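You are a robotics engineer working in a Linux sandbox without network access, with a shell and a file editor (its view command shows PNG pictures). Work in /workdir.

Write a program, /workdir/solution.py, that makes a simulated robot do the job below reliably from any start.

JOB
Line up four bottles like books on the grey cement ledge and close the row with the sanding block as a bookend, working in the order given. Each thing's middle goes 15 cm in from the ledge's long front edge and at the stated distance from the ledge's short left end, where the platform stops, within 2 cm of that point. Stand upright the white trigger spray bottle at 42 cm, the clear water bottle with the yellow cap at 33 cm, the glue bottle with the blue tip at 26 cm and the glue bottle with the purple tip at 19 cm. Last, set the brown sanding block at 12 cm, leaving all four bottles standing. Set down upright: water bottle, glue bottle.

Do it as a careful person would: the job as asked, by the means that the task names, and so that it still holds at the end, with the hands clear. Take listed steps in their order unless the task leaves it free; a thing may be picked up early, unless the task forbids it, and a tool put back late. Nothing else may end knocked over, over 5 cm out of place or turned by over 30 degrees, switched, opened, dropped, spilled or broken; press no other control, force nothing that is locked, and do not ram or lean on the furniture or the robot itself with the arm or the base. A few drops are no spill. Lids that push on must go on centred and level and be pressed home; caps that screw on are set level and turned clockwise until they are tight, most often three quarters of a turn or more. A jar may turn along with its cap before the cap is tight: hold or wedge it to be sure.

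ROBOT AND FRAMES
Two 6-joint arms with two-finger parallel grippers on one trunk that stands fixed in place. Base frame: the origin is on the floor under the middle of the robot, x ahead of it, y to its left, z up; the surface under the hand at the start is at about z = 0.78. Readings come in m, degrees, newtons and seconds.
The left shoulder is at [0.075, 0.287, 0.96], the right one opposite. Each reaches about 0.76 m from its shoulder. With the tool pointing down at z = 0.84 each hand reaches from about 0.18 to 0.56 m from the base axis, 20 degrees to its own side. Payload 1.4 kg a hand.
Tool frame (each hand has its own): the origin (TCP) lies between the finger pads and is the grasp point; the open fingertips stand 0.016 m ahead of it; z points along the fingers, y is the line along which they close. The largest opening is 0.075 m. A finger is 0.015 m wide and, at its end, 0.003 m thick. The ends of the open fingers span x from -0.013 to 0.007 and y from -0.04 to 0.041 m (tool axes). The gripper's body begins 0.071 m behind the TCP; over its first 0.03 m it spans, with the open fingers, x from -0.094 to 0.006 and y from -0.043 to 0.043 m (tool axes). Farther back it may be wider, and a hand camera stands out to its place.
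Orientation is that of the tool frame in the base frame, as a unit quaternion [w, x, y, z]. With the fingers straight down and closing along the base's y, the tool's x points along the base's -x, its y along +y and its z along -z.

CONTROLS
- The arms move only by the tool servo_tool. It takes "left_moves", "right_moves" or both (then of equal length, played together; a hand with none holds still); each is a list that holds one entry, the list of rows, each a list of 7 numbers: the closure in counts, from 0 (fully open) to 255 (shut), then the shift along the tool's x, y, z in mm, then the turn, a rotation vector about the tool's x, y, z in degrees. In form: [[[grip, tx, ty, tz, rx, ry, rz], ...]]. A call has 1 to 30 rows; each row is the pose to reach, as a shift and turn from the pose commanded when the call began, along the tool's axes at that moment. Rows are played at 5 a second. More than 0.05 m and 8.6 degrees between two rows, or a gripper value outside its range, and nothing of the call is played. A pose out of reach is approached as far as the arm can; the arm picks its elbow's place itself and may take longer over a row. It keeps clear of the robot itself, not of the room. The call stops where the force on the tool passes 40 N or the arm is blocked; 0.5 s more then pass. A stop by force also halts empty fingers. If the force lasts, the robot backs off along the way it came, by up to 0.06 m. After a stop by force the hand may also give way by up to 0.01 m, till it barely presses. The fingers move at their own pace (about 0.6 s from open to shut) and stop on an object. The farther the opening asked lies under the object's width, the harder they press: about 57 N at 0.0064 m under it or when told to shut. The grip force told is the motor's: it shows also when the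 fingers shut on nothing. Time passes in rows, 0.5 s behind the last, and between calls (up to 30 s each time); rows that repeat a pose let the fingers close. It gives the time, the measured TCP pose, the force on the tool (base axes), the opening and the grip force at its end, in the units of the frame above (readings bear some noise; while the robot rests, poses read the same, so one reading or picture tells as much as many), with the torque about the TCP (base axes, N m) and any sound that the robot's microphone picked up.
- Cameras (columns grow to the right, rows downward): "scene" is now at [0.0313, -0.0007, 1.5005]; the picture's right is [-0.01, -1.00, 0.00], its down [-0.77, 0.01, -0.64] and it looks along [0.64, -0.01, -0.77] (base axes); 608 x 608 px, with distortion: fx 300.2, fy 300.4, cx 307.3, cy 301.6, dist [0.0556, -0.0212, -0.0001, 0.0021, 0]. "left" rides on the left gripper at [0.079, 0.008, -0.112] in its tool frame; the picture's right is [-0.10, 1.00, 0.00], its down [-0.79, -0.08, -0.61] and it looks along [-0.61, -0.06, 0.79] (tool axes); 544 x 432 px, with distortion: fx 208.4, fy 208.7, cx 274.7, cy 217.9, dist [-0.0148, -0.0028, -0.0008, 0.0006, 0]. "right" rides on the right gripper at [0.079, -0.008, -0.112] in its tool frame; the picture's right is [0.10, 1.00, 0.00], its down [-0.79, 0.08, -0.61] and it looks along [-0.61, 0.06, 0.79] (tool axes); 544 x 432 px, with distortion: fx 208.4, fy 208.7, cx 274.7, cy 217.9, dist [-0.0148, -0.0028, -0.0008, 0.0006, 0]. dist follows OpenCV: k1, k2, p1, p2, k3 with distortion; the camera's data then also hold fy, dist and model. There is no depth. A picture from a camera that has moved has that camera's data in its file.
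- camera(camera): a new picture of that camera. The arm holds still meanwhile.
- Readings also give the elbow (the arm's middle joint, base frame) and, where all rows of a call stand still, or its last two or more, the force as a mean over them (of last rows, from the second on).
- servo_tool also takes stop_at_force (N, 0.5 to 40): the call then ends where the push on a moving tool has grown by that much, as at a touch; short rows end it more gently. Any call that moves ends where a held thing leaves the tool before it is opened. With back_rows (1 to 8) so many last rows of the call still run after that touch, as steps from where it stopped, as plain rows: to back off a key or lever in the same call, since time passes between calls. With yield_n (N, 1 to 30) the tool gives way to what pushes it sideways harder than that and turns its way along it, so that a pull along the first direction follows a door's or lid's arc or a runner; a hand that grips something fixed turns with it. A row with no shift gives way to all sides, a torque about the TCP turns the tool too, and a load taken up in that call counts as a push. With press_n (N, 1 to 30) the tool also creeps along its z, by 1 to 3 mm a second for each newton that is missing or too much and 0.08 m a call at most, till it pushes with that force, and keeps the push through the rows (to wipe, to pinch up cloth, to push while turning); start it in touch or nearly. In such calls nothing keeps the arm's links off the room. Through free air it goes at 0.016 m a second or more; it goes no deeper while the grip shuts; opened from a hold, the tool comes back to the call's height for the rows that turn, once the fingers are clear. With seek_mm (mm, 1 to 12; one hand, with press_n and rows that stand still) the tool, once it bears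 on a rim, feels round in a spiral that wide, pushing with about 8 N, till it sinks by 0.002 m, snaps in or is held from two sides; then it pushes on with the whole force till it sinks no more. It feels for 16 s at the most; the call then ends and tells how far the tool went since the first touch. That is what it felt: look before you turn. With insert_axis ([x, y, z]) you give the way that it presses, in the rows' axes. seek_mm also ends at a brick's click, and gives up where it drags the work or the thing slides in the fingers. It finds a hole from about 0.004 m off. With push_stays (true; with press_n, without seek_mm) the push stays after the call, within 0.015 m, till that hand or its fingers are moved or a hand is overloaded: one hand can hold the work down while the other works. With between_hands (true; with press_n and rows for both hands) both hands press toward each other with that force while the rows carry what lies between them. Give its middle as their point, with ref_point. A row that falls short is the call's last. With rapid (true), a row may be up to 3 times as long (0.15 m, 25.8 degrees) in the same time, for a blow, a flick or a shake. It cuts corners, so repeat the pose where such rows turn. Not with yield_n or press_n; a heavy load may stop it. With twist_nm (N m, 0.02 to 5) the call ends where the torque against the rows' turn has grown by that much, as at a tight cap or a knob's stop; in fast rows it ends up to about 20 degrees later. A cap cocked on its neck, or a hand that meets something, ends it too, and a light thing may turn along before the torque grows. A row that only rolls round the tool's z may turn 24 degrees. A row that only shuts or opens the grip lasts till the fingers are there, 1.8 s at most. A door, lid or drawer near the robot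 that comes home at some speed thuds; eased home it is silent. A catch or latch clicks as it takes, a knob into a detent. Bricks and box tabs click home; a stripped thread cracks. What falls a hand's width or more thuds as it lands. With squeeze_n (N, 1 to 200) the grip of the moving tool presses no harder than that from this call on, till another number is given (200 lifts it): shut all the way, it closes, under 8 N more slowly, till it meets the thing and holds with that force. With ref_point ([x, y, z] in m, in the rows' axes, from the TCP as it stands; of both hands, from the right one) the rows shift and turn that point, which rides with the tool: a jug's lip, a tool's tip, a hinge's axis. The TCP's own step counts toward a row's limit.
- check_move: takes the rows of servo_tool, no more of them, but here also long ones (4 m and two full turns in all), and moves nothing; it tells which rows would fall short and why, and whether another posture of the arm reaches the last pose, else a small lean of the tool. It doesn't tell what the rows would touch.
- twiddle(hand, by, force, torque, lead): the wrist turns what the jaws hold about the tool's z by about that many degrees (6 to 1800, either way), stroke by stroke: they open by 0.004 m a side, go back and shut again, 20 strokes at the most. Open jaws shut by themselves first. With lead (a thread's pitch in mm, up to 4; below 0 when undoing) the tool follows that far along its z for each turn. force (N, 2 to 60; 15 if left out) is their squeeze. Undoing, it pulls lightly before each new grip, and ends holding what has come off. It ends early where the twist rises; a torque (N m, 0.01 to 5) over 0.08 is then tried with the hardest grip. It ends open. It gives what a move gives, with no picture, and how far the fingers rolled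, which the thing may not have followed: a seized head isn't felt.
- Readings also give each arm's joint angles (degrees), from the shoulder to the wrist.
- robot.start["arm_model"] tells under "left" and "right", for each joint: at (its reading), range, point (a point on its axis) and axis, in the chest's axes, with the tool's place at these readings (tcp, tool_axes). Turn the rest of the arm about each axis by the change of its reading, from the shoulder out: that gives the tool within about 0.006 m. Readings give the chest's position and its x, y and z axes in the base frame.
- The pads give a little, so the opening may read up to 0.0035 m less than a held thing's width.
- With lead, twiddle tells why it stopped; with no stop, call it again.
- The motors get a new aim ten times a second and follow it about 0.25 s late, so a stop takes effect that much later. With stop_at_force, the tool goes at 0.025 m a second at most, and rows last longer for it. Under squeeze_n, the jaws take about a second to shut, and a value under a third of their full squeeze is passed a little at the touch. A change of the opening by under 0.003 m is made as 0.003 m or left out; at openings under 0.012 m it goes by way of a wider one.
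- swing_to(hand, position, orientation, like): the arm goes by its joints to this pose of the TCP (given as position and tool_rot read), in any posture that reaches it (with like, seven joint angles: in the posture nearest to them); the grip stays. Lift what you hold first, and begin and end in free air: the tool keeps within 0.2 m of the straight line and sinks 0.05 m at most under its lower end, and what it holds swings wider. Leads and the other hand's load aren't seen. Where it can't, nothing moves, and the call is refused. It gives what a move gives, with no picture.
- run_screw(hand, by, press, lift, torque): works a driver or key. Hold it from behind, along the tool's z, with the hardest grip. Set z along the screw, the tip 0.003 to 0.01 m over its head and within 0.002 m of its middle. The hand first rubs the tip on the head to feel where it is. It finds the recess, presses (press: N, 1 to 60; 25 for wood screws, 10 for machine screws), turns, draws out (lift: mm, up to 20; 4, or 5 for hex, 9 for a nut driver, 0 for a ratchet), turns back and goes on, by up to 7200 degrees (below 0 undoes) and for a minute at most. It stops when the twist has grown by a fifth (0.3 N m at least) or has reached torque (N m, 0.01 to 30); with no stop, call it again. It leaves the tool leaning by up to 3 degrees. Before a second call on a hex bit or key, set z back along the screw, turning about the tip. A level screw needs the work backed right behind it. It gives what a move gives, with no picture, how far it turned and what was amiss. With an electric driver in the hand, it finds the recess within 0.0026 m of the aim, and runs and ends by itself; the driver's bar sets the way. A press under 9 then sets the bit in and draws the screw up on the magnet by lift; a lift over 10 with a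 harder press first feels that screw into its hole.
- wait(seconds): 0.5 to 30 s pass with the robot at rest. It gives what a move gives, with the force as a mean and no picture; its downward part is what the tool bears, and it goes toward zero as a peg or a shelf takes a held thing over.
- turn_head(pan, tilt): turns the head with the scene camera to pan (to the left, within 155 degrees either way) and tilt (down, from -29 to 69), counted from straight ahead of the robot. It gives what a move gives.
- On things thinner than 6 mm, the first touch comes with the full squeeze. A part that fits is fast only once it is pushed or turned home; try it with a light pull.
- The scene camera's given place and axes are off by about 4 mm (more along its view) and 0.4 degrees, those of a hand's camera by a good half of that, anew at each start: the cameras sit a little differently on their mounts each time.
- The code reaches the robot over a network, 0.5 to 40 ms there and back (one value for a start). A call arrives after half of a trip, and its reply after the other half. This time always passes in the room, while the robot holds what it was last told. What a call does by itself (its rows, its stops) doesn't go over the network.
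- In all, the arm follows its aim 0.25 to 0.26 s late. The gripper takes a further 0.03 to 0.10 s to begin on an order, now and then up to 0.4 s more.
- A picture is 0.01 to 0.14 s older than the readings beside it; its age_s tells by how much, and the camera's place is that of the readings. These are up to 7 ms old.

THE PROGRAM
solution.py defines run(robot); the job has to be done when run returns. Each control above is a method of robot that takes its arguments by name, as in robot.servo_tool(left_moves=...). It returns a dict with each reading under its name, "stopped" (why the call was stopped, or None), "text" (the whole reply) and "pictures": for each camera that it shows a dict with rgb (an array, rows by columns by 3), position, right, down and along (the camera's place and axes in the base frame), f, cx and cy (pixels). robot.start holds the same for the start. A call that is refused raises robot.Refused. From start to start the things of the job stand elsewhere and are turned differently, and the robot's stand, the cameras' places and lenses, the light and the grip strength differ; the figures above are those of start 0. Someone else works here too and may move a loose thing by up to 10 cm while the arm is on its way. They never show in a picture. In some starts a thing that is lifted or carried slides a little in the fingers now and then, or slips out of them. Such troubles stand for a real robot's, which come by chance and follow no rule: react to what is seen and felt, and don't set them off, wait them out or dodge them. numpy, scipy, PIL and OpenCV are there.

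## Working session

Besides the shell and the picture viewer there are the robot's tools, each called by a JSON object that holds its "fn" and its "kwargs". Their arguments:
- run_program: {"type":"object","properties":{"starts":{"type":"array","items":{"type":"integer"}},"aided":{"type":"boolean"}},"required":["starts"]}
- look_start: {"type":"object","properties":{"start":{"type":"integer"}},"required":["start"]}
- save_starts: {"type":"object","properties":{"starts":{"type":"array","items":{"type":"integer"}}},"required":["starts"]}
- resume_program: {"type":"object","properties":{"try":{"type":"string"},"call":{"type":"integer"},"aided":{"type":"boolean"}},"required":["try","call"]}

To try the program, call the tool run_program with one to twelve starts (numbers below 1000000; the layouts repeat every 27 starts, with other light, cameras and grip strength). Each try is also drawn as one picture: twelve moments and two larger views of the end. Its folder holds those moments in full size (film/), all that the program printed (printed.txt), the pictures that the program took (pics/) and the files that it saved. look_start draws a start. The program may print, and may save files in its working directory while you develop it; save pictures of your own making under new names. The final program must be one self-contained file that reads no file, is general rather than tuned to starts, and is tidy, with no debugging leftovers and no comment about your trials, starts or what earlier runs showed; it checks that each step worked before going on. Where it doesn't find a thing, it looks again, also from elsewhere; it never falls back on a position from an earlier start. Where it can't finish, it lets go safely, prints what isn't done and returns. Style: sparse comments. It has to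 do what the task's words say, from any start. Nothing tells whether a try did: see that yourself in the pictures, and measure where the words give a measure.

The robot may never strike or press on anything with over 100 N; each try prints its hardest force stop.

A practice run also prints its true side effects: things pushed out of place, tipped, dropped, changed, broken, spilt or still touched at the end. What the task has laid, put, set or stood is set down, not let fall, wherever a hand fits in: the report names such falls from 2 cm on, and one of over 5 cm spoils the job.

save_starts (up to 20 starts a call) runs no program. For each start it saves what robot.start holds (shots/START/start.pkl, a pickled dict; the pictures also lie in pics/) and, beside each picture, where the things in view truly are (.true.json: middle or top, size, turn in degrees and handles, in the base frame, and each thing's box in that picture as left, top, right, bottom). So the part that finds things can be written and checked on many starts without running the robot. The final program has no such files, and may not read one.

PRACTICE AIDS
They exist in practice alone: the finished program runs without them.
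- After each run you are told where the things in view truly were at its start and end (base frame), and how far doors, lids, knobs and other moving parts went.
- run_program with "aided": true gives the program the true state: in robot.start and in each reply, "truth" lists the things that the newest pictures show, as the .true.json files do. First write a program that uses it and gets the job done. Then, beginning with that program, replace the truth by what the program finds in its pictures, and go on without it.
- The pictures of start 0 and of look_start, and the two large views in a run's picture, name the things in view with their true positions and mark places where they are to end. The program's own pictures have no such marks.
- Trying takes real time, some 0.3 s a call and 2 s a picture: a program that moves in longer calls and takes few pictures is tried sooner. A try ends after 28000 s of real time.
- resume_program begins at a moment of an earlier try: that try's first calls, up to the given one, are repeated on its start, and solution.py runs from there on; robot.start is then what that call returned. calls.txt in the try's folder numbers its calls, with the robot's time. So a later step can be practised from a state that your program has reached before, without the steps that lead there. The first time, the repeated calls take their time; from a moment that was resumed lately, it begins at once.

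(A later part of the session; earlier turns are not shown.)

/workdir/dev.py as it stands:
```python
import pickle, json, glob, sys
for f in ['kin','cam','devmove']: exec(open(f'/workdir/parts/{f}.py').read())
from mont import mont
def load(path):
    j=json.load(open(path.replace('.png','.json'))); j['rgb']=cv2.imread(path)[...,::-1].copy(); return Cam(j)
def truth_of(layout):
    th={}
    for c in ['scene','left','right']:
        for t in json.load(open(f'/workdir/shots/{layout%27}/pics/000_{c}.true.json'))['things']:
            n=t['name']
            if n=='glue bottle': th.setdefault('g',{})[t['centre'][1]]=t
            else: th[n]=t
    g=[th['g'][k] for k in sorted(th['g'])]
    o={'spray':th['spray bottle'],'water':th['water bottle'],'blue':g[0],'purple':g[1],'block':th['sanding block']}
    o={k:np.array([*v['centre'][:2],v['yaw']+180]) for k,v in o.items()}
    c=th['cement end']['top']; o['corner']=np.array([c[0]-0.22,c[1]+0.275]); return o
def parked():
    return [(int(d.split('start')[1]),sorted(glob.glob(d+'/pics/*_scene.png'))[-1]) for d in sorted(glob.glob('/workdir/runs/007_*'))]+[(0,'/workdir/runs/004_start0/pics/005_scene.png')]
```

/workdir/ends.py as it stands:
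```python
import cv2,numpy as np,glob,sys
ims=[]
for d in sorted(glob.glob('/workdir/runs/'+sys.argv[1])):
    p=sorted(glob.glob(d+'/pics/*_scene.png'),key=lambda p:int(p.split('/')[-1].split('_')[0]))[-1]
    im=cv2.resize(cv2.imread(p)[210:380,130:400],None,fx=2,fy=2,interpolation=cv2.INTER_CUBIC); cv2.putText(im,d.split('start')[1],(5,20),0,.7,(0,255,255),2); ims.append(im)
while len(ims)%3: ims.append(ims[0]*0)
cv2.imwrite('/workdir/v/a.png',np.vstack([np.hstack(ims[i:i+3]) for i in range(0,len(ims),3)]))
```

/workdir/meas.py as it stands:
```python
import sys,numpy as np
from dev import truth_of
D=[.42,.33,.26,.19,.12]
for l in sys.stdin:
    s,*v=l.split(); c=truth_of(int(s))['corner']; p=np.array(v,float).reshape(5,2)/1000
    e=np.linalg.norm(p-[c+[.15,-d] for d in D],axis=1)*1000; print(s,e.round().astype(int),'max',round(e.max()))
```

View /workdir/v/a.png

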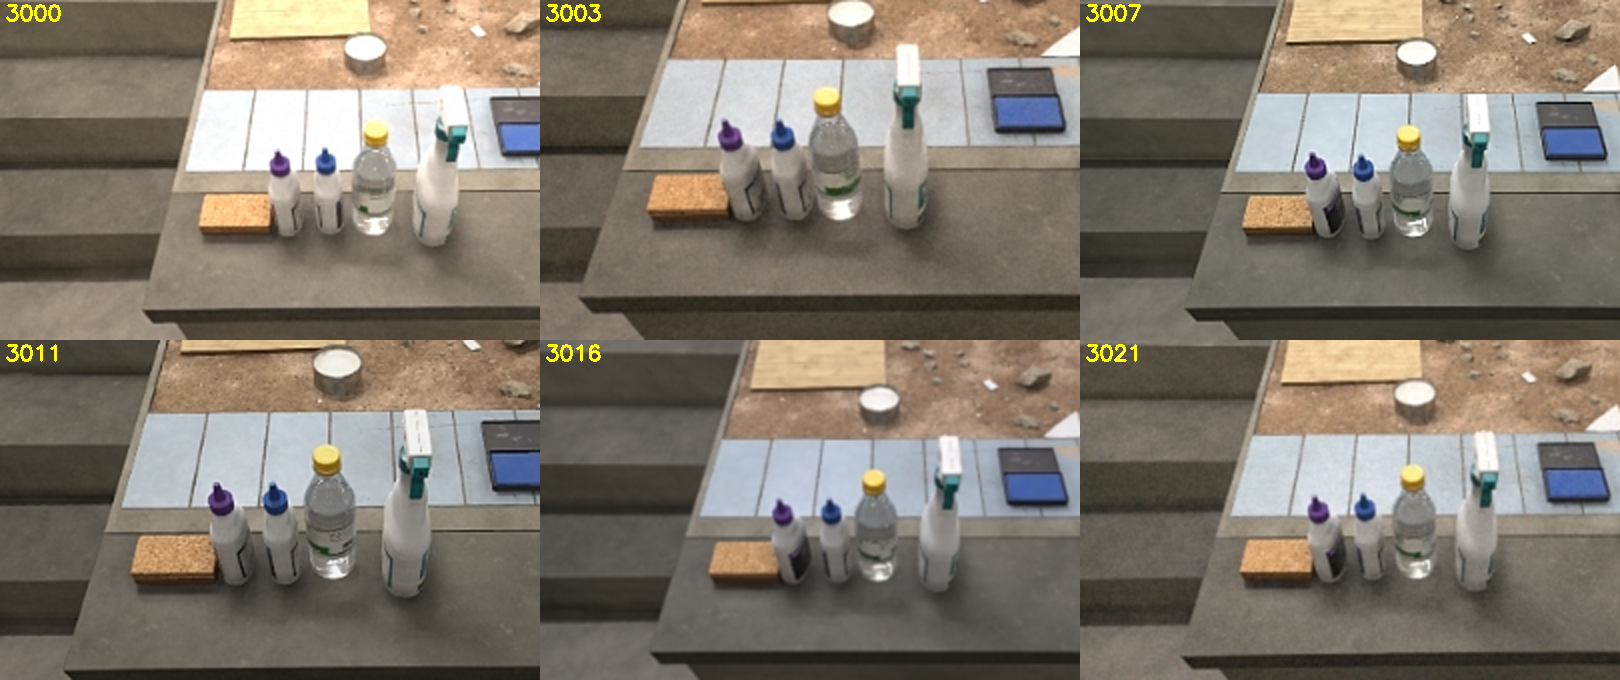

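View /workdir/runs/025_start2010/film.png

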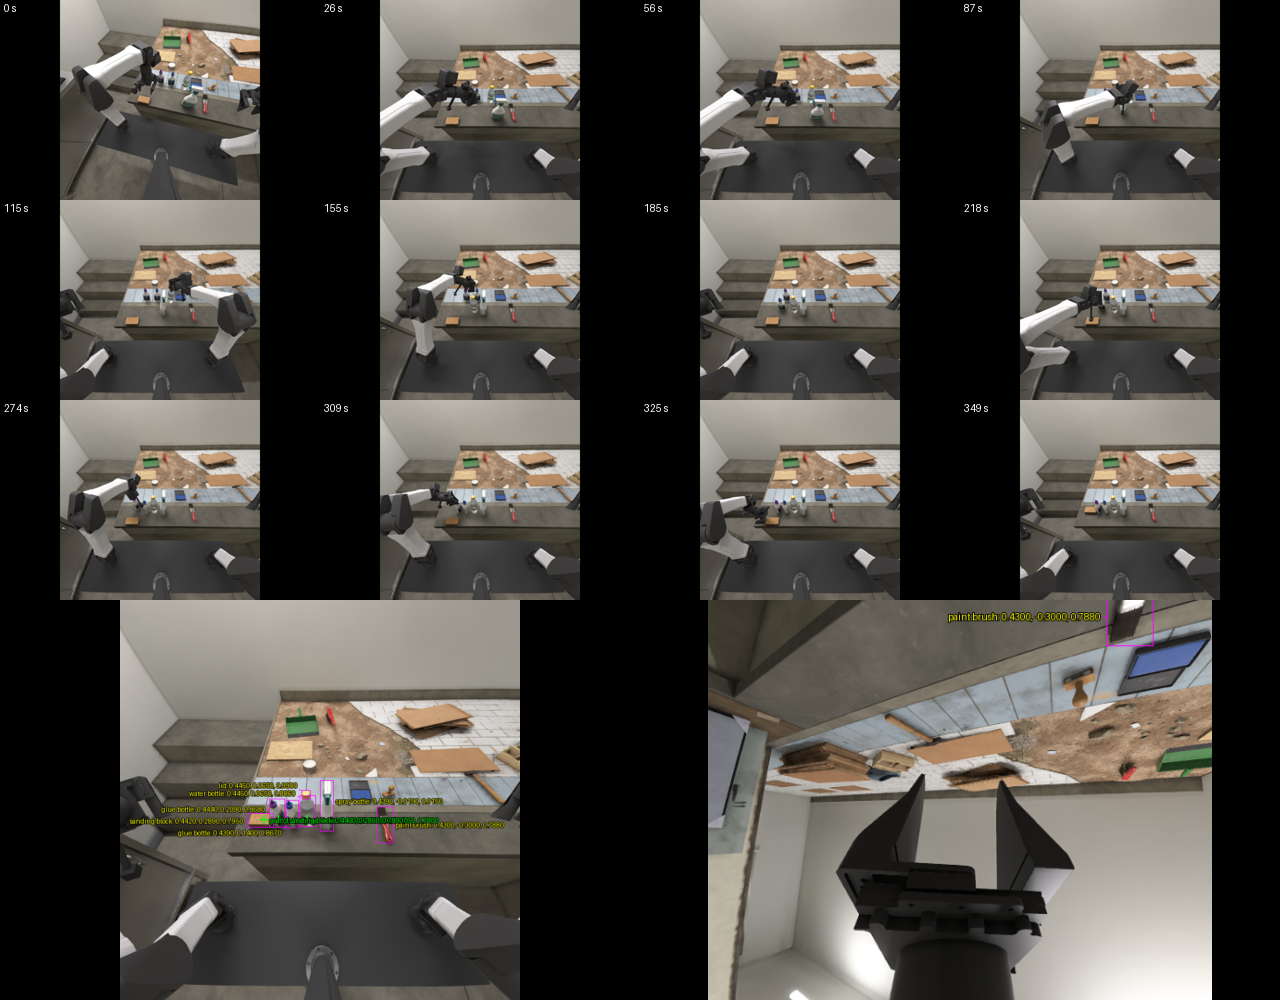

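{"fn": "run_program", "kwargs": {"starts": [4023,4024,4027,4028,4031], "aided": false}}

```text
start 4023: the program ran to its end; ended at 446 s after 291 calls; force stops 0; side effects: none; picture: runs/027_start4023/film.png
truly, at the start (base frame, m): spray bottle middle [0.371, -0.202, 0.915], turned -90.0 degrees; cement end top [0.51, 0.08, 0.78], turned -90.0 degrees; water bottle middle [0.646, -0.141, 0.886], turned 89.0 degrees; glue bottle middle [0.58, -0.01, 0.867], turned -90.0 degrees; glue bottle middle [0.58, 0.1, 0.867], turned -90.0 degrees; sanding block middle [0.356, 0.185, 0.795], turned -90.0 degrees; spray bottle trigger middle [0.371, -0.165, 1.005], turned to -0.0 degrees (shut 0.0, open 20.0); paint brush middle [0.43, -0.35, 0.788], turned 0.0 degrees; rubber stamp middle [0.61, -0.41, 0.819], turned -75.0 degrees
truly, at the end (base frame, m): spray bottle middle [0.44, -0.061, 0.915], turned -1.0 degrees; cement end top [0.51, 0.08, 0.78], turned -90.0 degrees; water bottle middle [0.442, 0.028, 0.886], turned 60.0 degrees; glue bottle middle [0.441, 0.096, 0.868], turned -179.0 degrees; glue bottle middle [0.443, 0.159, 0.867], turned 176.0 degrees; sanding block middle [0.444, 0.242, 0.795], turned -91.0 degrees; paint brush middle [0.43, -0.35, 0.788], turned 0.0 degrees
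truly, parts that move: spray bottle trigger turns from 0 (shut) to 20 (open) degrees: -0 at the start, -0 to -0 on the way, -0 at the end
The row is complete.

start 4024: the program ran to its end; ended at 413 s after 274 calls; force stops 0; side effects: none; picture: runs/027_start4024/film.png
truly, at the start (base frame, m): spray bottle middle [0.466, -0.204, 0.915], turned -90.0 degrees; cement end top [0.51, 0.13, 0.78], turned -90.0 degrees; water bottle middle [0.57, -0.07, 0.886], turned -90.0 degrees; glue bottle middle [0.58, 0.04, 0.867], turned -90.0 degrees; glue bottle middle [0.58, 0.15, 0.867], turned -90.0 degrees; sanding block middle [0.337, 0.098, 0.795], turned -90.0 degrees; paint brush middle [0.43, -0.3, 0.788], turned 0.0 degrees; spray bottle trigger middle [0.466, -0.167, 1.005], turned to -0.0 degrees (shut 0.0, open 20.0); lid middle [0.57, -0.07, 0.99], turned -90.0 degrees; rubber stamp middle [0.61, -0.36, 0.819], turned -75.0 degrees
truly, at the end (base frame, m): spray bottle middle [0.438, -0.016, 0.915], turned -1.0 degrees; cement end top [0.51, 0.13, 0.78], turned -90.0 degrees; water bottle middle [0.444, 0.074, 0.886], turned -76.0 degrees; glue bottle middle [0.444, 0.14, 0.867], turned 175.0 degrees; glue bottle middle [0.441, 0.205, 0.867], turned -12.0 degrees; sanding block middle [0.438, 0.29, 0.795], turned -89.0 degrees; paint brush middle [0.43, -0.3, 0.788], turned 0.0 degrees; lid middle [0.444, 0.074, 0.99], turned -76.0 degrees
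truly, parts that move: spray bottle trigger turns from 0 (shut) to 20 (open) degrees: -0 at the start, -0 to -0 on the way, -0 at the end
The row is complete.

start 4027: the program ran to its end; ended at 362 s after 230 calls; force stops 0; side effects: none; picture: runs/027_start4027/film.png
truly, at the start (base frame, m): spray bottle middle [0.447, -0.252, 0.915], turned -90.0 degrees; cement end top [0.51, 0.08, 0.78], turned -90.0 degrees; water bottle middle [0.622, -0.125, 0.886], turned -86.0 degrees; glue bottle middle [0.58, -0.01, 0.867], turned -90.0 degrees; glue bottle middle [0.58, 0.1, 0.867], turned -90.0 degrees; sanding block middle [0.322, 0.059, 0.795], turned -90.0 degrees; spray bottle trigger middle [0.447, -0.215, 1.005], turned to -0.0 degrees (shut 0.0, open 20.0); paint brush middle [0.43, -0.35, 0.788], turned 0.0 degrees; rubber stamp middle [0.61, -0.41, 0.819], turned -75.0 degrees; lid middle [0.622, -0.125, 0.99], turned -86.0 degrees
truly, at the end (base frame, m): spray bottle middle [0.438, -0.065, 0.915], turned -1.0 degrees; cement end top [0.51, 0.08, 0.78], turned -90.0 degrees; water bottle middle [0.438, 0.025, 0.886], turned -86.0 degrees; glue bottle middle [0.441, 0.099, 0.868], turned -179.0 degrees; glue bottle middle [0.439, 0.162, 0.868], turned 175.0 degrees; sanding block middle [0.445, 0.242, 0.795], turned -90.0 degrees; paint brush middle [0.43, -0.35, 0.788], turned 0.0 degrees; spray bottle trigger middle [0.401, -0.064, 1.005], turned to -0.0 degrees (shut 0.0, open 20.0)
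truly, parts that move: spray bottle trigger turns from 0 (shut) to 20 (open) degrees: -0 at the start, -0 to -0 on the way, -0 at the end
The row is complete.

start 4028: the program ran to its end; ended at 352 s after 225 calls; force stops 0; side effects: none; picture: runs/027_start4028/film.png
truly, at the start (base frame, m): spray bottle middle [0.551, -0.139, 0.915], turned -90.0 degrees; cement end top [0.61, 0.08, 0.78], turned -90.0 degrees; water bottle middle [0.686, -0.093, 0.886], turned -180.0 degrees; glue bottle middle [0.68, -0.01, 0.867], turned -90.0 degrees; glue bottle middle [0.68, 0.1, 0.867], turned -90.0 degrees; sanding block middle [0.453, 0.207, 0.795], turned -90.0 degrees; paint brush middle [0.53, -0.35, 0.788], turned 0.0 degrees; spray bottle trigger middle [0.551, -0.102, 1.005], turned to -0.0 degrees (shut 0.0, open 20.0)
truly, at the end (base frame, m): spray bottle middle [0.548, -0.069, 0.915], turned 0.0 degrees; water bottle middle [0.546, 0.02, 0.886], turned 105.0 degrees; glue bottle middle [0.546, 0.092, 0.868], turned -180.0 degrees; glue bottle middle [0.545, 0.154, 0.867], turned 169.0 degrees; sanding block middle [0.545, 0.239, 0.795], turned -91.0 degrees; paint brush middle [0.53, -0.35, 0.788], turned 0.0 degrees
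truly, parts that move: spray bottle trigger turns from 0 (shut) to 20 (open) degrees: -0 at the start, -0 to -0 on the way, -0 at the end
The row is complete.

start 4031: the program ran to its end; ended at 410 s after 268 calls; force stops 0; side effects: none; picture: runs/027_start4031/film.png
truly, at the start (base frame, m): spray bottle middle [0.526, -0.161, 0.915], turned -90.0 degrees; cement end top [0.56, 0.08, 0.78], turned -90.0 degrees; water bottle middle [0.62, -0.12, 0.886], turned -90.0 degrees; glue bottle middle [0.63, -0.01, 0.867], turned -90.0 degrees; glue bottle middle [0.63, 0.1, 0.867], turned -90.0 degrees; sanding block middle [0.405, 0.182, 0.795], turned -90.0 degrees; paint brush middle [0.48, -0.35, 0.788], turned 0.0 degrees; spray bottle trigger middle [0.526, -0.124, 1.005], turned to -0.0 degrees (shut 0.0, open 20.0); rubber stamp middle [0.66, -0.41, 0.819], turned -75.0 degrees; lid middle [0.62, -0.12, 0.99], turned -90.0 degrees
truly, at the end (base frame, m): spray bottle middle [0.488, -0.068, 0.915], turned 0.0 degrees; cement end top [0.56, 0.08, 0.78], turned -90.0 degrees; water bottle middle [0.495, 0.027, 0.886], turned -148.0 degrees; glue bottle middle [0.492, 0.096, 0.868], turned -179.0 degrees; glue bottle middle [0.491, 0.162, 0.868], turned 175.0 degrees; sanding block middle [0.493, 0.243, 0.795], turned -91.0 degrees; paint brush middle [0.48, -0.35, 0.788], turned 0.0 degrees
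truly, parts that move: spray bottle trigger turns from 0 (shut) to 20 (open) degrees: -0 at the start, -0 to -0 on the way, -0 at the end
The row is complete.
```

```bash
cd /workdir && python meas.py <<'E'
4023 440 -61 442 28 441 96 443 159 444 242
4024 438 -16 444 74 444 140 441 205 438 290
4027 438 -65 438 25 441 99 439 162 445 242
4028 548 -69 546 20 546 92 545 154 545 239
4031 488 -68 495 27 492 96 491 162 493 243
E
python ends.py '027_*'; md5sum solution.py
```

```text
4023 [4 4 1 7 8] max 8
4024 [ 2  4  6 10  5] max 10
4027 [2 2 4 3 9] max 9
4028 [ 9  8  7 12  6] max 12
4031 [4 5 2 3 9] max 9
eb4a7379b4e63a93dd0b05b08f461aba  solution.py
```

View /workdir/v/a.png

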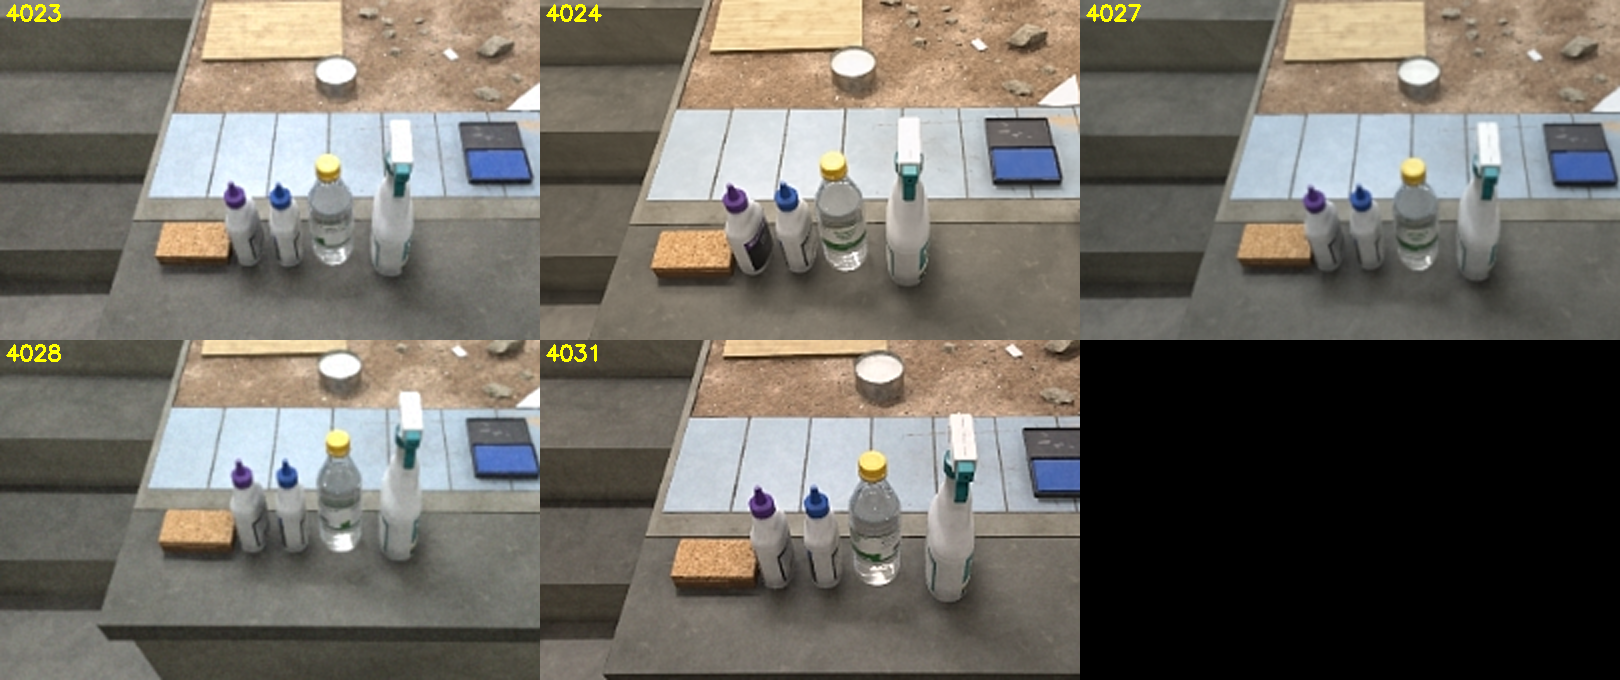

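{"fn": "run_program", "kwargs": {"starts": [4032,4034,4036,4038,4039], "aided": false}}

```text
start 4032: the program ran to its end; ended at 439 s after 284 calls; force stops 0; side effects: none; picture: runs/028_start4032/film.png
truly, at the start (base frame, m): spray bottle middle [0.468, -0.192, 0.915], turned -90.0 degrees; cement end top [0.56, 0.08, 0.78], turned -90.0 degrees; water bottle middle [0.596, -0.103, 0.886], turned -2.0 degrees; glue bottle middle [0.63, -0.01, 0.867], turned -90.0 degrees; glue bottle middle [0.63, 0.1, 0.867], turned -90.0 degrees; sanding block middle [0.393, 0.005, 0.795], turned -90.0 degrees; paint brush middle [0.48, -0.35, 0.788], turned 0.0 degrees; spray bottle trigger middle [0.468, -0.155, 1.005], turned to -0.0 degrees (shut 0.0, open 20.0); lid middle [0.596, -0.103, 0.99], turned -2.0 degrees; rubber stamp middle [0.66, -0.41, 0.819], turned -75.0 degrees
truly, at the end (base frame, m): spray bottle middle [0.488, -0.062, 0.915], turned 1.0 degrees; cement end top [0.56, 0.08, 0.78], turned -90.0 degrees; water bottle middle [0.491, 0.029, 0.886], turned -92.0 degrees; glue bottle middle [0.489, 0.1, 0.868], turned -174.0 degrees; glue bottle middle [0.489, 0.157, 0.867], turned -180.0 degrees; sanding block middle [0.496, 0.234, 0.795], turned -90.0 degrees; paint brush middle [0.48, -0.35, 0.788], turned 0.0 degrees
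truly, parts that move: spray bottle trigger turns from 0 (shut) to 20 (open) degrees: -0 at the start, -0 to -0 on the way, -0 at the end
The sanding block slipped out of the fingers.
The row is complete.

start 4034: the program ran to its end; ended at 377 s after 245 calls; force stops 0; side effects: none; picture: runs/028_start4034/film.png
truly, at the start (base frame, m): spray bottle middle [0.401, -0.197, 0.915], turned -90.0 degrees; cement end top [0.51, 0.08, 0.78], turned -90.0 degrees; water bottle middle [0.616, -0.094, 0.886], turned 93.0 degrees; glue bottle middle [0.58, -0.01, 0.867], turned -90.0 degrees; glue bottle middle [0.58, 0.1, 0.867], turned -90.0 degrees; sanding block middle [0.326, 0.11, 0.795], turned -90.0 degrees; paint brush middle [0.43, -0.35, 0.788], turned 0.0 degrees; spray bottle trigger middle [0.401, -0.16, 1.005], turned to -0.0 degrees (shut 0.0, open 20.0); rubber stamp middle [0.61, -0.41, 0.819], turned -75.0 degrees; lid middle [0.616, -0.094, 0.99], turned 93.0 degrees
truly, at the end (base frame, m): spray bottle middle [0.436, -0.064, 0.915], turned 0.0 degrees; cement end top [0.51, 0.08, 0.78], turned -90.0 degrees; water bottle middle [0.437, 0.029, 0.886], turned 49.0 degrees; glue bottle middle [0.439, 0.092, 0.867], turned -174.0 degrees; glue bottle middle [0.436, 0.16, 0.868], turned -11.0 degrees; sanding block middle [0.438, 0.241, 0.795], turned -89.0 degrees; paint brush middle [0.43, -0.35, 0.788], turned 0.0 degrees
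truly, parts that move: spray bottle trigger turns from 0 (shut) to 20 (open) degrees: -0 at the start, -0 to -0 on the way, -0 at the end
The spray bottle slipped out of the fingers.
The spray bottle slipped out of the fingers.
The row is complete.

start 4036: the program ran to its end; ended at 374 s after 243 calls; force stops 0; side effects: none; picture: runs/028_start4036/film.png
truly, at the start (base frame, m): spray bottle middle [0.531, -0.276, 0.915], turned -90.0 degrees; cement end top [0.61, 0.03, 0.78], turned -90.0 degrees; water bottle middle [0.685, -0.141, 0.886], turned -4.0 degrees; glue bottle middle [0.68, -0.06, 0.867], turned -90.0 degrees; glue bottle middle [0.68, 0.05, 0.867], turned -90.0 degrees; sanding block middle [0.416, 0.057, 0.795], turned -90.0 degrees; spray bottle trigger middle [0.531, -0.24, 1.005], turned to -0.0 degrees (shut 0.0, open 20.0); paint brush middle [0.53, -0.4, 0.788], turned 0.0 degrees
truly, at the end (base frame, m): spray bottle middle [0.536, -0.109, 0.915], turned 1.0 degrees; cement end top [0.61, 0.03, 0.78], turned -90.0 degrees; water bottle middle [0.543, -0.023, 0.886], turned -64.0 degrees; glue bottle middle [0.537, 0.05, 0.868], turned -174.0 degrees; glue bottle middle [0.537, 0.114, 0.868], turned 176.0 degrees; sanding block middle [0.539, 0.194, 0.795], turned -88.0 degrees; paint brush middle [0.53, -0.4, 0.788], turned 0.0 degrees; spray bottle trigger middle [0.499, -0.11, 1.005], turned to -0.0 degrees (shut 0.0, open 20.0)
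truly, parts that move: spray bottle trigger turns from 0 (shut) to 20 (open) degrees: -0 at the start, -0 to -0 on the way, -0 at the end
The row is complete.

start 4038: the simulator could not run this start; take another

start 4039: the program ran to its end; ended at 317 s after 200 calls; force stops 0; side effects: none; picture: runs/028_start4039/film.png
truly, at the start (base frame, m): spray bottle middle [0.406, -0.136, 0.915], turned -90.0 degrees; cement end top [0.56, 0.08, 0.78], turned -90.0 degrees; water bottle middle [0.627, -0.096, 0.886], turned -90.0 degrees; glue bottle middle [0.63, -0.01, 0.867], turned -90.0 degrees; glue bottle middle [0.63, 0.1, 0.867], turned -90.0 degrees; sanding block middle [0.39, 0.2, 0.795], turned -90.0 degrees; spray bottle trigger middle [0.406, -0.099, 1.005], turned to -0.0 degrees (shut 0.0, open 20.0); paint brush middle [0.48, -0.35, 0.788], turned 0.0 degrees; lid middle [0.627, -0.096, 0.99], turned -90.0 degrees; rubber stamp middle [0.66, -0.41, 0.819], turned -75.0 degrees
truly, at the end (base frame, m): spray bottle middle [0.484, -0.067, 0.915], turned 0.0 degrees; cement end top [0.56, 0.08, 0.78], turned -90.0 degrees; water bottle middle [0.486, 0.032, 0.886], turned -165.0 degrees; glue bottle middle [0.491, 0.093, 0.867], turned -178.0 degrees; glue bottle middle [0.489, 0.16, 0.867], turned 171.0 degrees; sanding block middle [0.49, 0.242, 0.795], turned -89.0 degrees; paint brush middle [0.48, -0.35, 0.788], turned 0.0 degrees
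truly, parts that move: spray bottle trigger turns from 0 (shut) to 20 (open) degrees: -0 at the start, -0 to -0 on the way, -0 at the end
The row is complete.
```

```bash
cd /workdir && python meas.py <<'E'
4032 488 -62 491 29 489 100 489 157 496 234
4034 436 -64 437 29 439 92 436 160 438 241
4036 536 -109 543 -23 537 50 537 114 539 194
4039 484 -67 486 32 491 93 489 160 490 242
E
ls runs | grep '^028'; ls runs/028_start4038 2>/dev/null; ls runs/028_start4038/pics 2>/dev/null | wc -l; cat runs/028_start4038/printed.txt 2>/dev/null; tail -3 runs/028_start4038/calls.txt 2>/dev/null; df -h /workdir | tail -1; free -m; python ends.py '028_start403[2469]'
```

```text
4032 [4 4 5 8 6] max 8
4034 [4 5 3 6 6] max 6
4036 [7 4 6 3 9] max 9
4039 [6 8 2 5 7] max 8
028_start4032
028_start4034
028_start4036
028_start4039
0
/dev/vda        252G  4.3G   77G   6% /
               total        used        free      shared  buff/cache   available
Mem:            3984         356        3500          13         360        3627
Swap:              0           0           0
```

View /workdir/v/a.png

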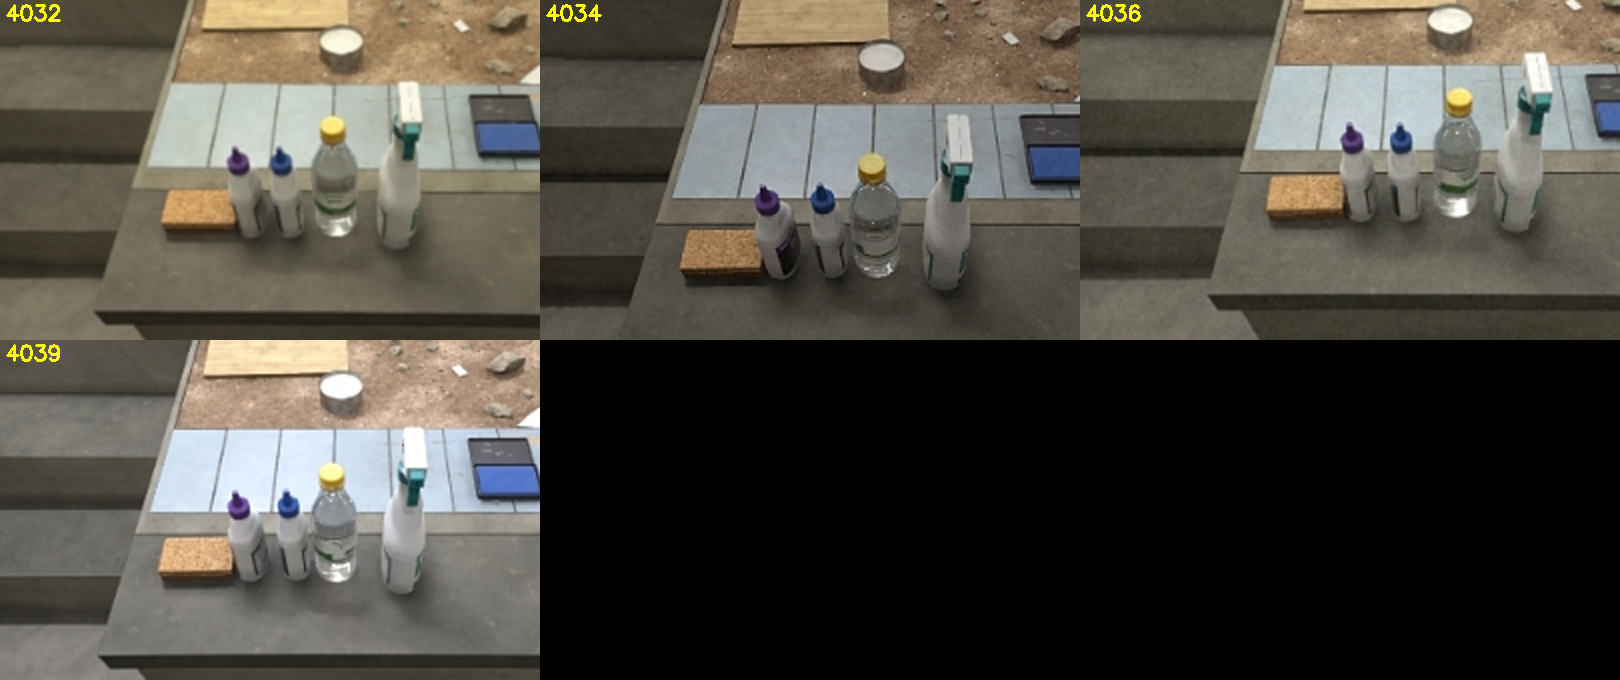

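{"fn": "run_program", "kwargs": {"starts": [4065,4041,4044,4045,4046,4048], "aided": false}}

```text
start 4065: the program ran to its end; ended at 345 s after 222 calls; force stops 0; side effects: none; picture: runs/029_start4065/film.png
truly, at the start (base frame, m): spray bottle middle [0.392, -0.221, 0.915], turned -90.0 degrees; cement end top [0.51, 0.08, 0.78], turned -90.0 degrees; water bottle middle [0.59, -0.101, 0.886], turned 0.0 degrees; glue bottle middle [0.58, -0.01, 0.867], turned -90.0 degrees; glue bottle middle [0.58, 0.1, 0.867], turned -90.0 degrees; sanding block middle [0.323, 0.084, 0.795], turned -90.0 degrees; spray bottle trigger middle [0.392, -0.184, 1.005], turned to -0.0 degrees (shut 0.0, open 20.0); paint brush middle [0.43, -0.35, 0.788], turned 0.0 degrees; lid middle [0.59, -0.101, 0.99], turned 0.0 degrees; rubber stamp middle [0.61, -0.41, 0.819], turned -75.0 degrees
truly, at the end (base frame, m): spray bottle middle [0.447, -0.07, 0.915], turned -1.0 degrees; cement end top [0.51, 0.08, 0.78], turned -90.0 degrees; water bottle middle [0.438, 0.026, 0.886], turned -74.0 degrees; glue bottle middle [0.445, 0.094, 0.868], turned -180.0 degrees; glue bottle middle [0.443, 0.154, 0.867], turned -9.0 degrees; sanding block middle [0.444, 0.238, 0.795], turned -90.0 degrees; paint brush middle [0.43, -0.35, 0.788], turned 0.0 degrees
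truly, parts that move: spray bottle trigger turns from 0 (shut) to 20 (open) degrees: -0 at the start, -0 to -0 on the way, -0 at the end
The row is complete.

start 4041: the program ran to its end; ended at 380 s after 254 calls; force stops 0; side effects: none; picture: runs/029_start4041/film.png
truly, at the start (base frame, m): spray bottle middle [0.412, -0.201, 0.915], turned -90.0 degrees; cement end top [0.56, 0.08, 0.78], turned -90.0 degrees; water bottle middle [0.593, -0.106, 0.886], turned -92.0 degrees; glue bottle middle [0.63, -0.01, 0.867], turned -90.0 degrees; glue bottle middle [0.63, 0.1, 0.867], turned -90.0 degrees; sanding block middle [0.367, 0.168, 0.795], turned -90.0 degrees; spray bottle trigger middle [0.412, -0.165, 1.005], turned to -0.0 degrees (shut 0.0, open 20.0); paint brush middle [0.48, -0.35, 0.788], turned 0.0 degrees; lid middle [0.593, -0.106, 0.99], turned -92.0 degrees; rubber stamp middle [0.66, -0.41, 0.819], turned -75.0 degrees
truly, at the end (base frame, m): spray bottle middle [0.493, -0.06, 0.915], turned 0.0 degrees; cement end top [0.56, 0.08, 0.78], turned -90.0 degrees; water bottle middle [0.487, 0.028, 0.886], turned 178.0 degrees; glue bottle middle [0.492, 0.098, 0.868], turned 176.0 degrees; glue bottle middle [0.491, 0.161, 0.867], turned 174.0 degrees; sanding block middle [0.494, 0.241, 0.795], turned -91.0 degrees; paint brush middle [0.48, -0.35, 0.788], turned 0.0 degrees
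truly, parts that move: spray bottle trigger turns from 0 (shut) to 20 (open) degrees: -0 at the start, -0 to -0 on the way, -0 at the end
The purple-tipped glue bottle slipped out of the fingers.
The row is complete.

start 4044: the program ran to its end; ended at 508 s after 295 calls; force stops 0; side effects: none; picture: runs/029_start4044/film.png
truly, at the start (base frame, m): spray bottle middle [0.447, -0.147, 0.915], turned -90.0 degrees; cement end top [0.56, 0.08, 0.78], turned -90.0 degrees; water bottle middle [0.619, -0.104, 0.886], turned -88.0 degrees; glue bottle middle [0.63, -0.01, 0.867], turned -90.0 degrees; glue bottle middle [0.63, 0.1, 0.867], turned -90.0 degrees; sanding block middle [0.404, 0.199, 0.795], turned -90.0 degrees; paint brush middle [0.48, -0.35, 0.788], turned 0.0 degrees; spray bottle trigger middle [0.447, -0.111, 1.005], turned to -0.0 degrees (shut 0.0, open 20.0); ink pad middle [0.69, -0.26, 0.788], turned -90.0 degrees; rubber stamp middle [0.66, -0.41, 0.819], turned -75.0 degrees; lid middle [0.619, -0.104, 0.99], turned -88.0 degrees; tile shard middle [0.841, -0.347, 0.775], turned -90.0 degrees
truly, at the end (base frame, m): spray bottle middle [0.493, -0.057, 0.915], turned -1.0 degrees; cement end top [0.56, 0.08, 0.78], turned -90.0 degrees; water bottle middle [0.482, 0.036, 0.886], turned -164.0 degrees; glue bottle middle [0.522, 0.15, 0.867], turned -136.0 degrees; glue bottle middle [0.636, 0.285, 0.867], turned -146.0 degrees; sanding block middle [0.404, 0.199, 0.795], turned -90.0 degrees; paint brush middle [0.48, -0.35, 0.788], turned 0.0 degrees
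truly, parts that move: spray bottle trigger turns from 0 (shut) to 20 (open) degrees: -0 at the start, -0 to -0 on the way, -0 at the end
The water bottle was not taken; looking again.
The water bottle was not taken; looking again.
The purple-tipped glue bottle slipped out of the fingers.
The water bottle was not taken; looking again.
The water bottle was not taken; looking again.
The water bottle was not taken; looking again.
The water bottle was not taken; looking again.
The water bottle was not taken; looking again.
The water bottle was not taken; looking again.
The water bottle was not taken; looking again.
The water bottle was not taken; looking again.
The water bottle was not taken; looking again.
Stopped: the water bottle wasn't found standing on the ledge
Not done: water bottle, blue-tipped glue bottle, purple-tipped glue bottle, sanding block

start 4045: the program ran to its end; ended at 364 s after 240 calls; force stops 0; side effects: none; picture: runs/029_start4045/film.png
truly, at the start (base frame, m): spray bottle middle [0.431, -0.161, 0.915], turned -90.0 degrees; cement end top [0.56, 0.13, 0.78], turned -90.0 degrees; water bottle middle [0.692, -0.037, 0.886], turned -180.0 degrees; glue bottle middle [0.63, 0.04, 0.867], turned -90.0 degrees; glue bottle middle [0.63, 0.15, 0.867], turned -90.0 degrees; sanding block middle [0.4, 0.216, 0.795], turned -90.0 degrees; paint brush middle [0.48, -0.3, 0.788], turned 0.0 degrees; spray bottle trigger middle [0.431, -0.125, 1.005], turned to -0.0 degrees (shut 0.0, open 20.0); rubber stamp middle [0.66, -0.36, 0.819], turned -75.0 degrees; ink pad middle [0.69, -0.21, 0.788], turned -90.0 degrees; lid middle [0.692, -0.037, 0.99], turned -180.0 degrees; tile shard middle [0.841, -0.297, 0.775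], turned -90.0 degrees
truly, at the end (base frame, m): spray bottle middle [0.491, -0.012, 0.915], turned -1.0 degrees; cement end top [0.56, 0.13, 0.78], turned -90.0 degrees; water bottle middle [0.5, 0.072, 0.886], turned -179.0 degrees; glue bottle middle [0.494, 0.14, 0.868], turned 178.0 degrees; glue bottle middle [0.492, 0.209, 0.868], turned -11.0 degrees; sanding block middle [0.495, 0.292, 0.795], turned -89.0 degrees; paint brush middle [0.48, -0.3, 0.788], turned 0.0 degrees
truly, parts that move: spray bottle trigger turns from 0 (shut) to 20 (open) degrees: -0 at the start, -0 to -0 on the way, -0 at the end
The row is complete.

start 4046: the program ran to its end; ended at 387 s after 246 calls; force stops 0; side effects: none; picture: runs/029_start4046/film.png
truly, at the start (base frame, m): spray bottle middle [0.474, -0.091, 0.915], turned -90.0 degrees; cement end top [0.56, 0.13, 0.78], turned -90.0 degrees; water bottle middle [0.722, -0.045, 0.886], turned -175.0 degrees; glue bottle middle [0.63, 0.04, 0.867], turned -90.0 degrees; glue bottle middle [0.63, 0.15, 0.867], turned -90.0 degrees; sanding block middle [0.388, 0.134, 0.795], turned -90.0 degrees; paint brush middle [0.48, -0.3, 0.788], turned 0.0 degrees; rubber stamp middle [0.66, -0.36, 0.819], turned -75.0 degrees; spray bottle trigger middle [0.474, -0.055, 1.005], turned to -0.0 degrees (shut 0.0, open 20.0); ink pad middle [0.69, -0.21, 0.788], turned -90.0 degrees; lid middle [0.722, -0.045, 0.99], turned -175.0 degrees; tile shard middle [0.841, -0.297, 0.775], turned -90.0 degrees
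truly, at the end (base frame, m): spray bottle middle [0.494, -0.009, 0.915], turned -1.0 degrees; cement end top [0.56, 0.13, 0.78], turned -90.0 degrees; water bottle middle [0.486, 0.08, 0.886], turned 171.0 degrees; glue bottle middle [0.49, 0.149, 0.867], turned 175.0 degrees; glue bottle middle [0.487, 0.215, 0.867], turned 176.0 degrees; sanding block middle [0.495, 0.294, 0.795], turned -91.0 degrees; paint brush middle [0.48, -0.3, 0.788], turned 0.0 degrees
truly, parts that move: spray bottle trigger turns from 0 (shut) to 20 (open) degrees: -0 at the start, -0 to -0 on the way, -0 at the end
The row is complete.

start 4048: the program ran to its end; ended at 448 s after 298 calls; force stops 0; side effects: none; picture: runs/029_start4048/film.png
truly, at the start (base frame, m): spray bottle middle [0.456, -0.192, 0.915], turned -90.0 degrees; cement end top [0.56, 0.03, 0.78], turned -90.0 degrees; water bottle middle [0.663, -0.163, 0.886], turned -1.0 degrees; glue bottle middle [0.63, -0.06, 0.867], turned -90.0 degrees; glue bottle middle [0.63, 0.05, 0.867], turned -90.0 degrees; sanding block middle [0.399, 0.088, 0.795], turned -90.0 degrees; spray bottle trigger middle [0.456, -0.155, 1.005], turned to -0.0 degrees (shut 0.0, open 20.0); paint brush middle [0.48, -0.4, 0.788], turned 0.0 degrees
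truly, at the end (base frame, m): spray bottle middle [0.488, -0.116, 0.915], turned 0.0 degrees; cement end top [0.56, 0.03, 0.78], turned -90.0 degrees; water bottle middle [0.498, -0.024, 0.886], turned -45.0 degrees; glue bottle middle [0.493, 0.05, 0.868], turned -174.0 degrees; glue bottle middle [0.491, 0.111, 0.868], turned 179.0 degrees; sanding block middle [0.494, 0.191, 0.795], turned -90.0 degrees; paint brush middle [0.48, -0.4, 0.788], turned 0.0 degrees; spray bottle trigger middle [0.452, -0.116, 1.005], turned to -0.0 degrees (shut 0.0, open 20.0)
truly, parts that move: spray bottle trigger turns from 0 (shut) to 20 (open) degrees: -0 at the start, -0 to -0 on the way, -0 at the end
The purple-tipped glue bottle slipped out of the fingers.
The row is complete.
```

```bash
cd /workdir && python meas.py <<'E'
4065 447 -70 438 26 445 94 443 154 444 238
4041 493 -60 487 28 492 98 491 161 494 241
4044 493 -57 482 36 522 150 636 285 404 199
4045 491 -12 500 72 494 140 492 209 495 292
4046 494 -9 486 80 490 149 487 215 495 294
4048 488 -116 498 -24 493 50 491 111 494 191
E
python ends.py '029_*'; ls runs/029_start4044; ls runs/029_start4044/pics | grep png | tr '\n' ' '; cat ends.py
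```

```text
4065 [ 9  2  5 11  5] max 11
4041 [6 4 4 4 7] max 7
4044 [  9  14  64 189  93] max 189
4045 [ 3 10  6  6  9] max 10
4046 [ 7  6  4  3 10] max 10
4048 [2 8 6 4 7] max 8
calls.txt
film
film.png
pics
printed.txt
solution.py
000_left.png 000_right.png 000_scene.png 008_left.png 015_right.png 017_scene.png 018_scene.png 022_scene.png 023_left.png 026_scene.png 027_left.png 031_left.png 050_scene.png 054_scene.png 055_left.png 057_scene.png 058_left.png 064_left.png 089_scene.png 093_scene.png 094_right.png 098_scene.png 099_right.png 103_right.png 132_scene.png 136_scene.png 137_left.png 140_scene.png 143_scene.png 144_left.png 146_scene.png 147_left.png 150_scene.png 154_scene.png 155_left.png 160_scene.png 161_left.png 166_left.png 179_scene.png 180_scene.png 183_scene.png 184_left.png 187_scene.png 188_left.png 193_left.png 214_scene.png 217_scene.png 218_left.png 221_scene.png 222_scene.png 225_scene.png 226_left.png 228_scene.png 229_left.png 232_scene.png 235_scene.png 236_left.png 240_scene.png 241_left.png 244_scene.png 247_scene.png 248_left.png 252_scene.png 253_left.png 256_scene.png 259_scene.png 260_left.png 263_scene.png 264_left.png 267_scene.png 270_scene.png 273_scene.png 276_scene.png 277_left.png 279_scene.png 280_left.png 283_scene.png 286_scene.png 287_left.png 292_scene.png 293_left.png 296_scene.png 297_scene.png 300_scene.png 301_left.png 305_scene.png 306_left.png 309_scene.png 310_scene.png 312_left.png 315_right.png 318_left.png 322_right.png import cv2,numpy as np,glob,sys
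ims=[]
for d in sorted(glob.glob('/workdir/runs/'+sys.argv[1])):
    p=sorted(glob.glob(d+'/pics/*_scene.png'),key=lambda p:int(p.split('/')[-1].split('_')[0]))[-1]
    im=cv2.resize(cv2.imread(p)[210:380,130:400],None,fx=2,fy=2,interpolation=cv2.INTER_CUBIC); cv2.putText(im,d.split('start')[1],(5,20),0,.7,(0,255,255),2); ims.append(im)
while len(ims)%3: ims.append(ims[0]*0)
cv2.imwrite('/workdir/v/a.png',np.vstack([np.hstack(ims[i:i+3]) for i in range(0,len(ims),3)]))
```

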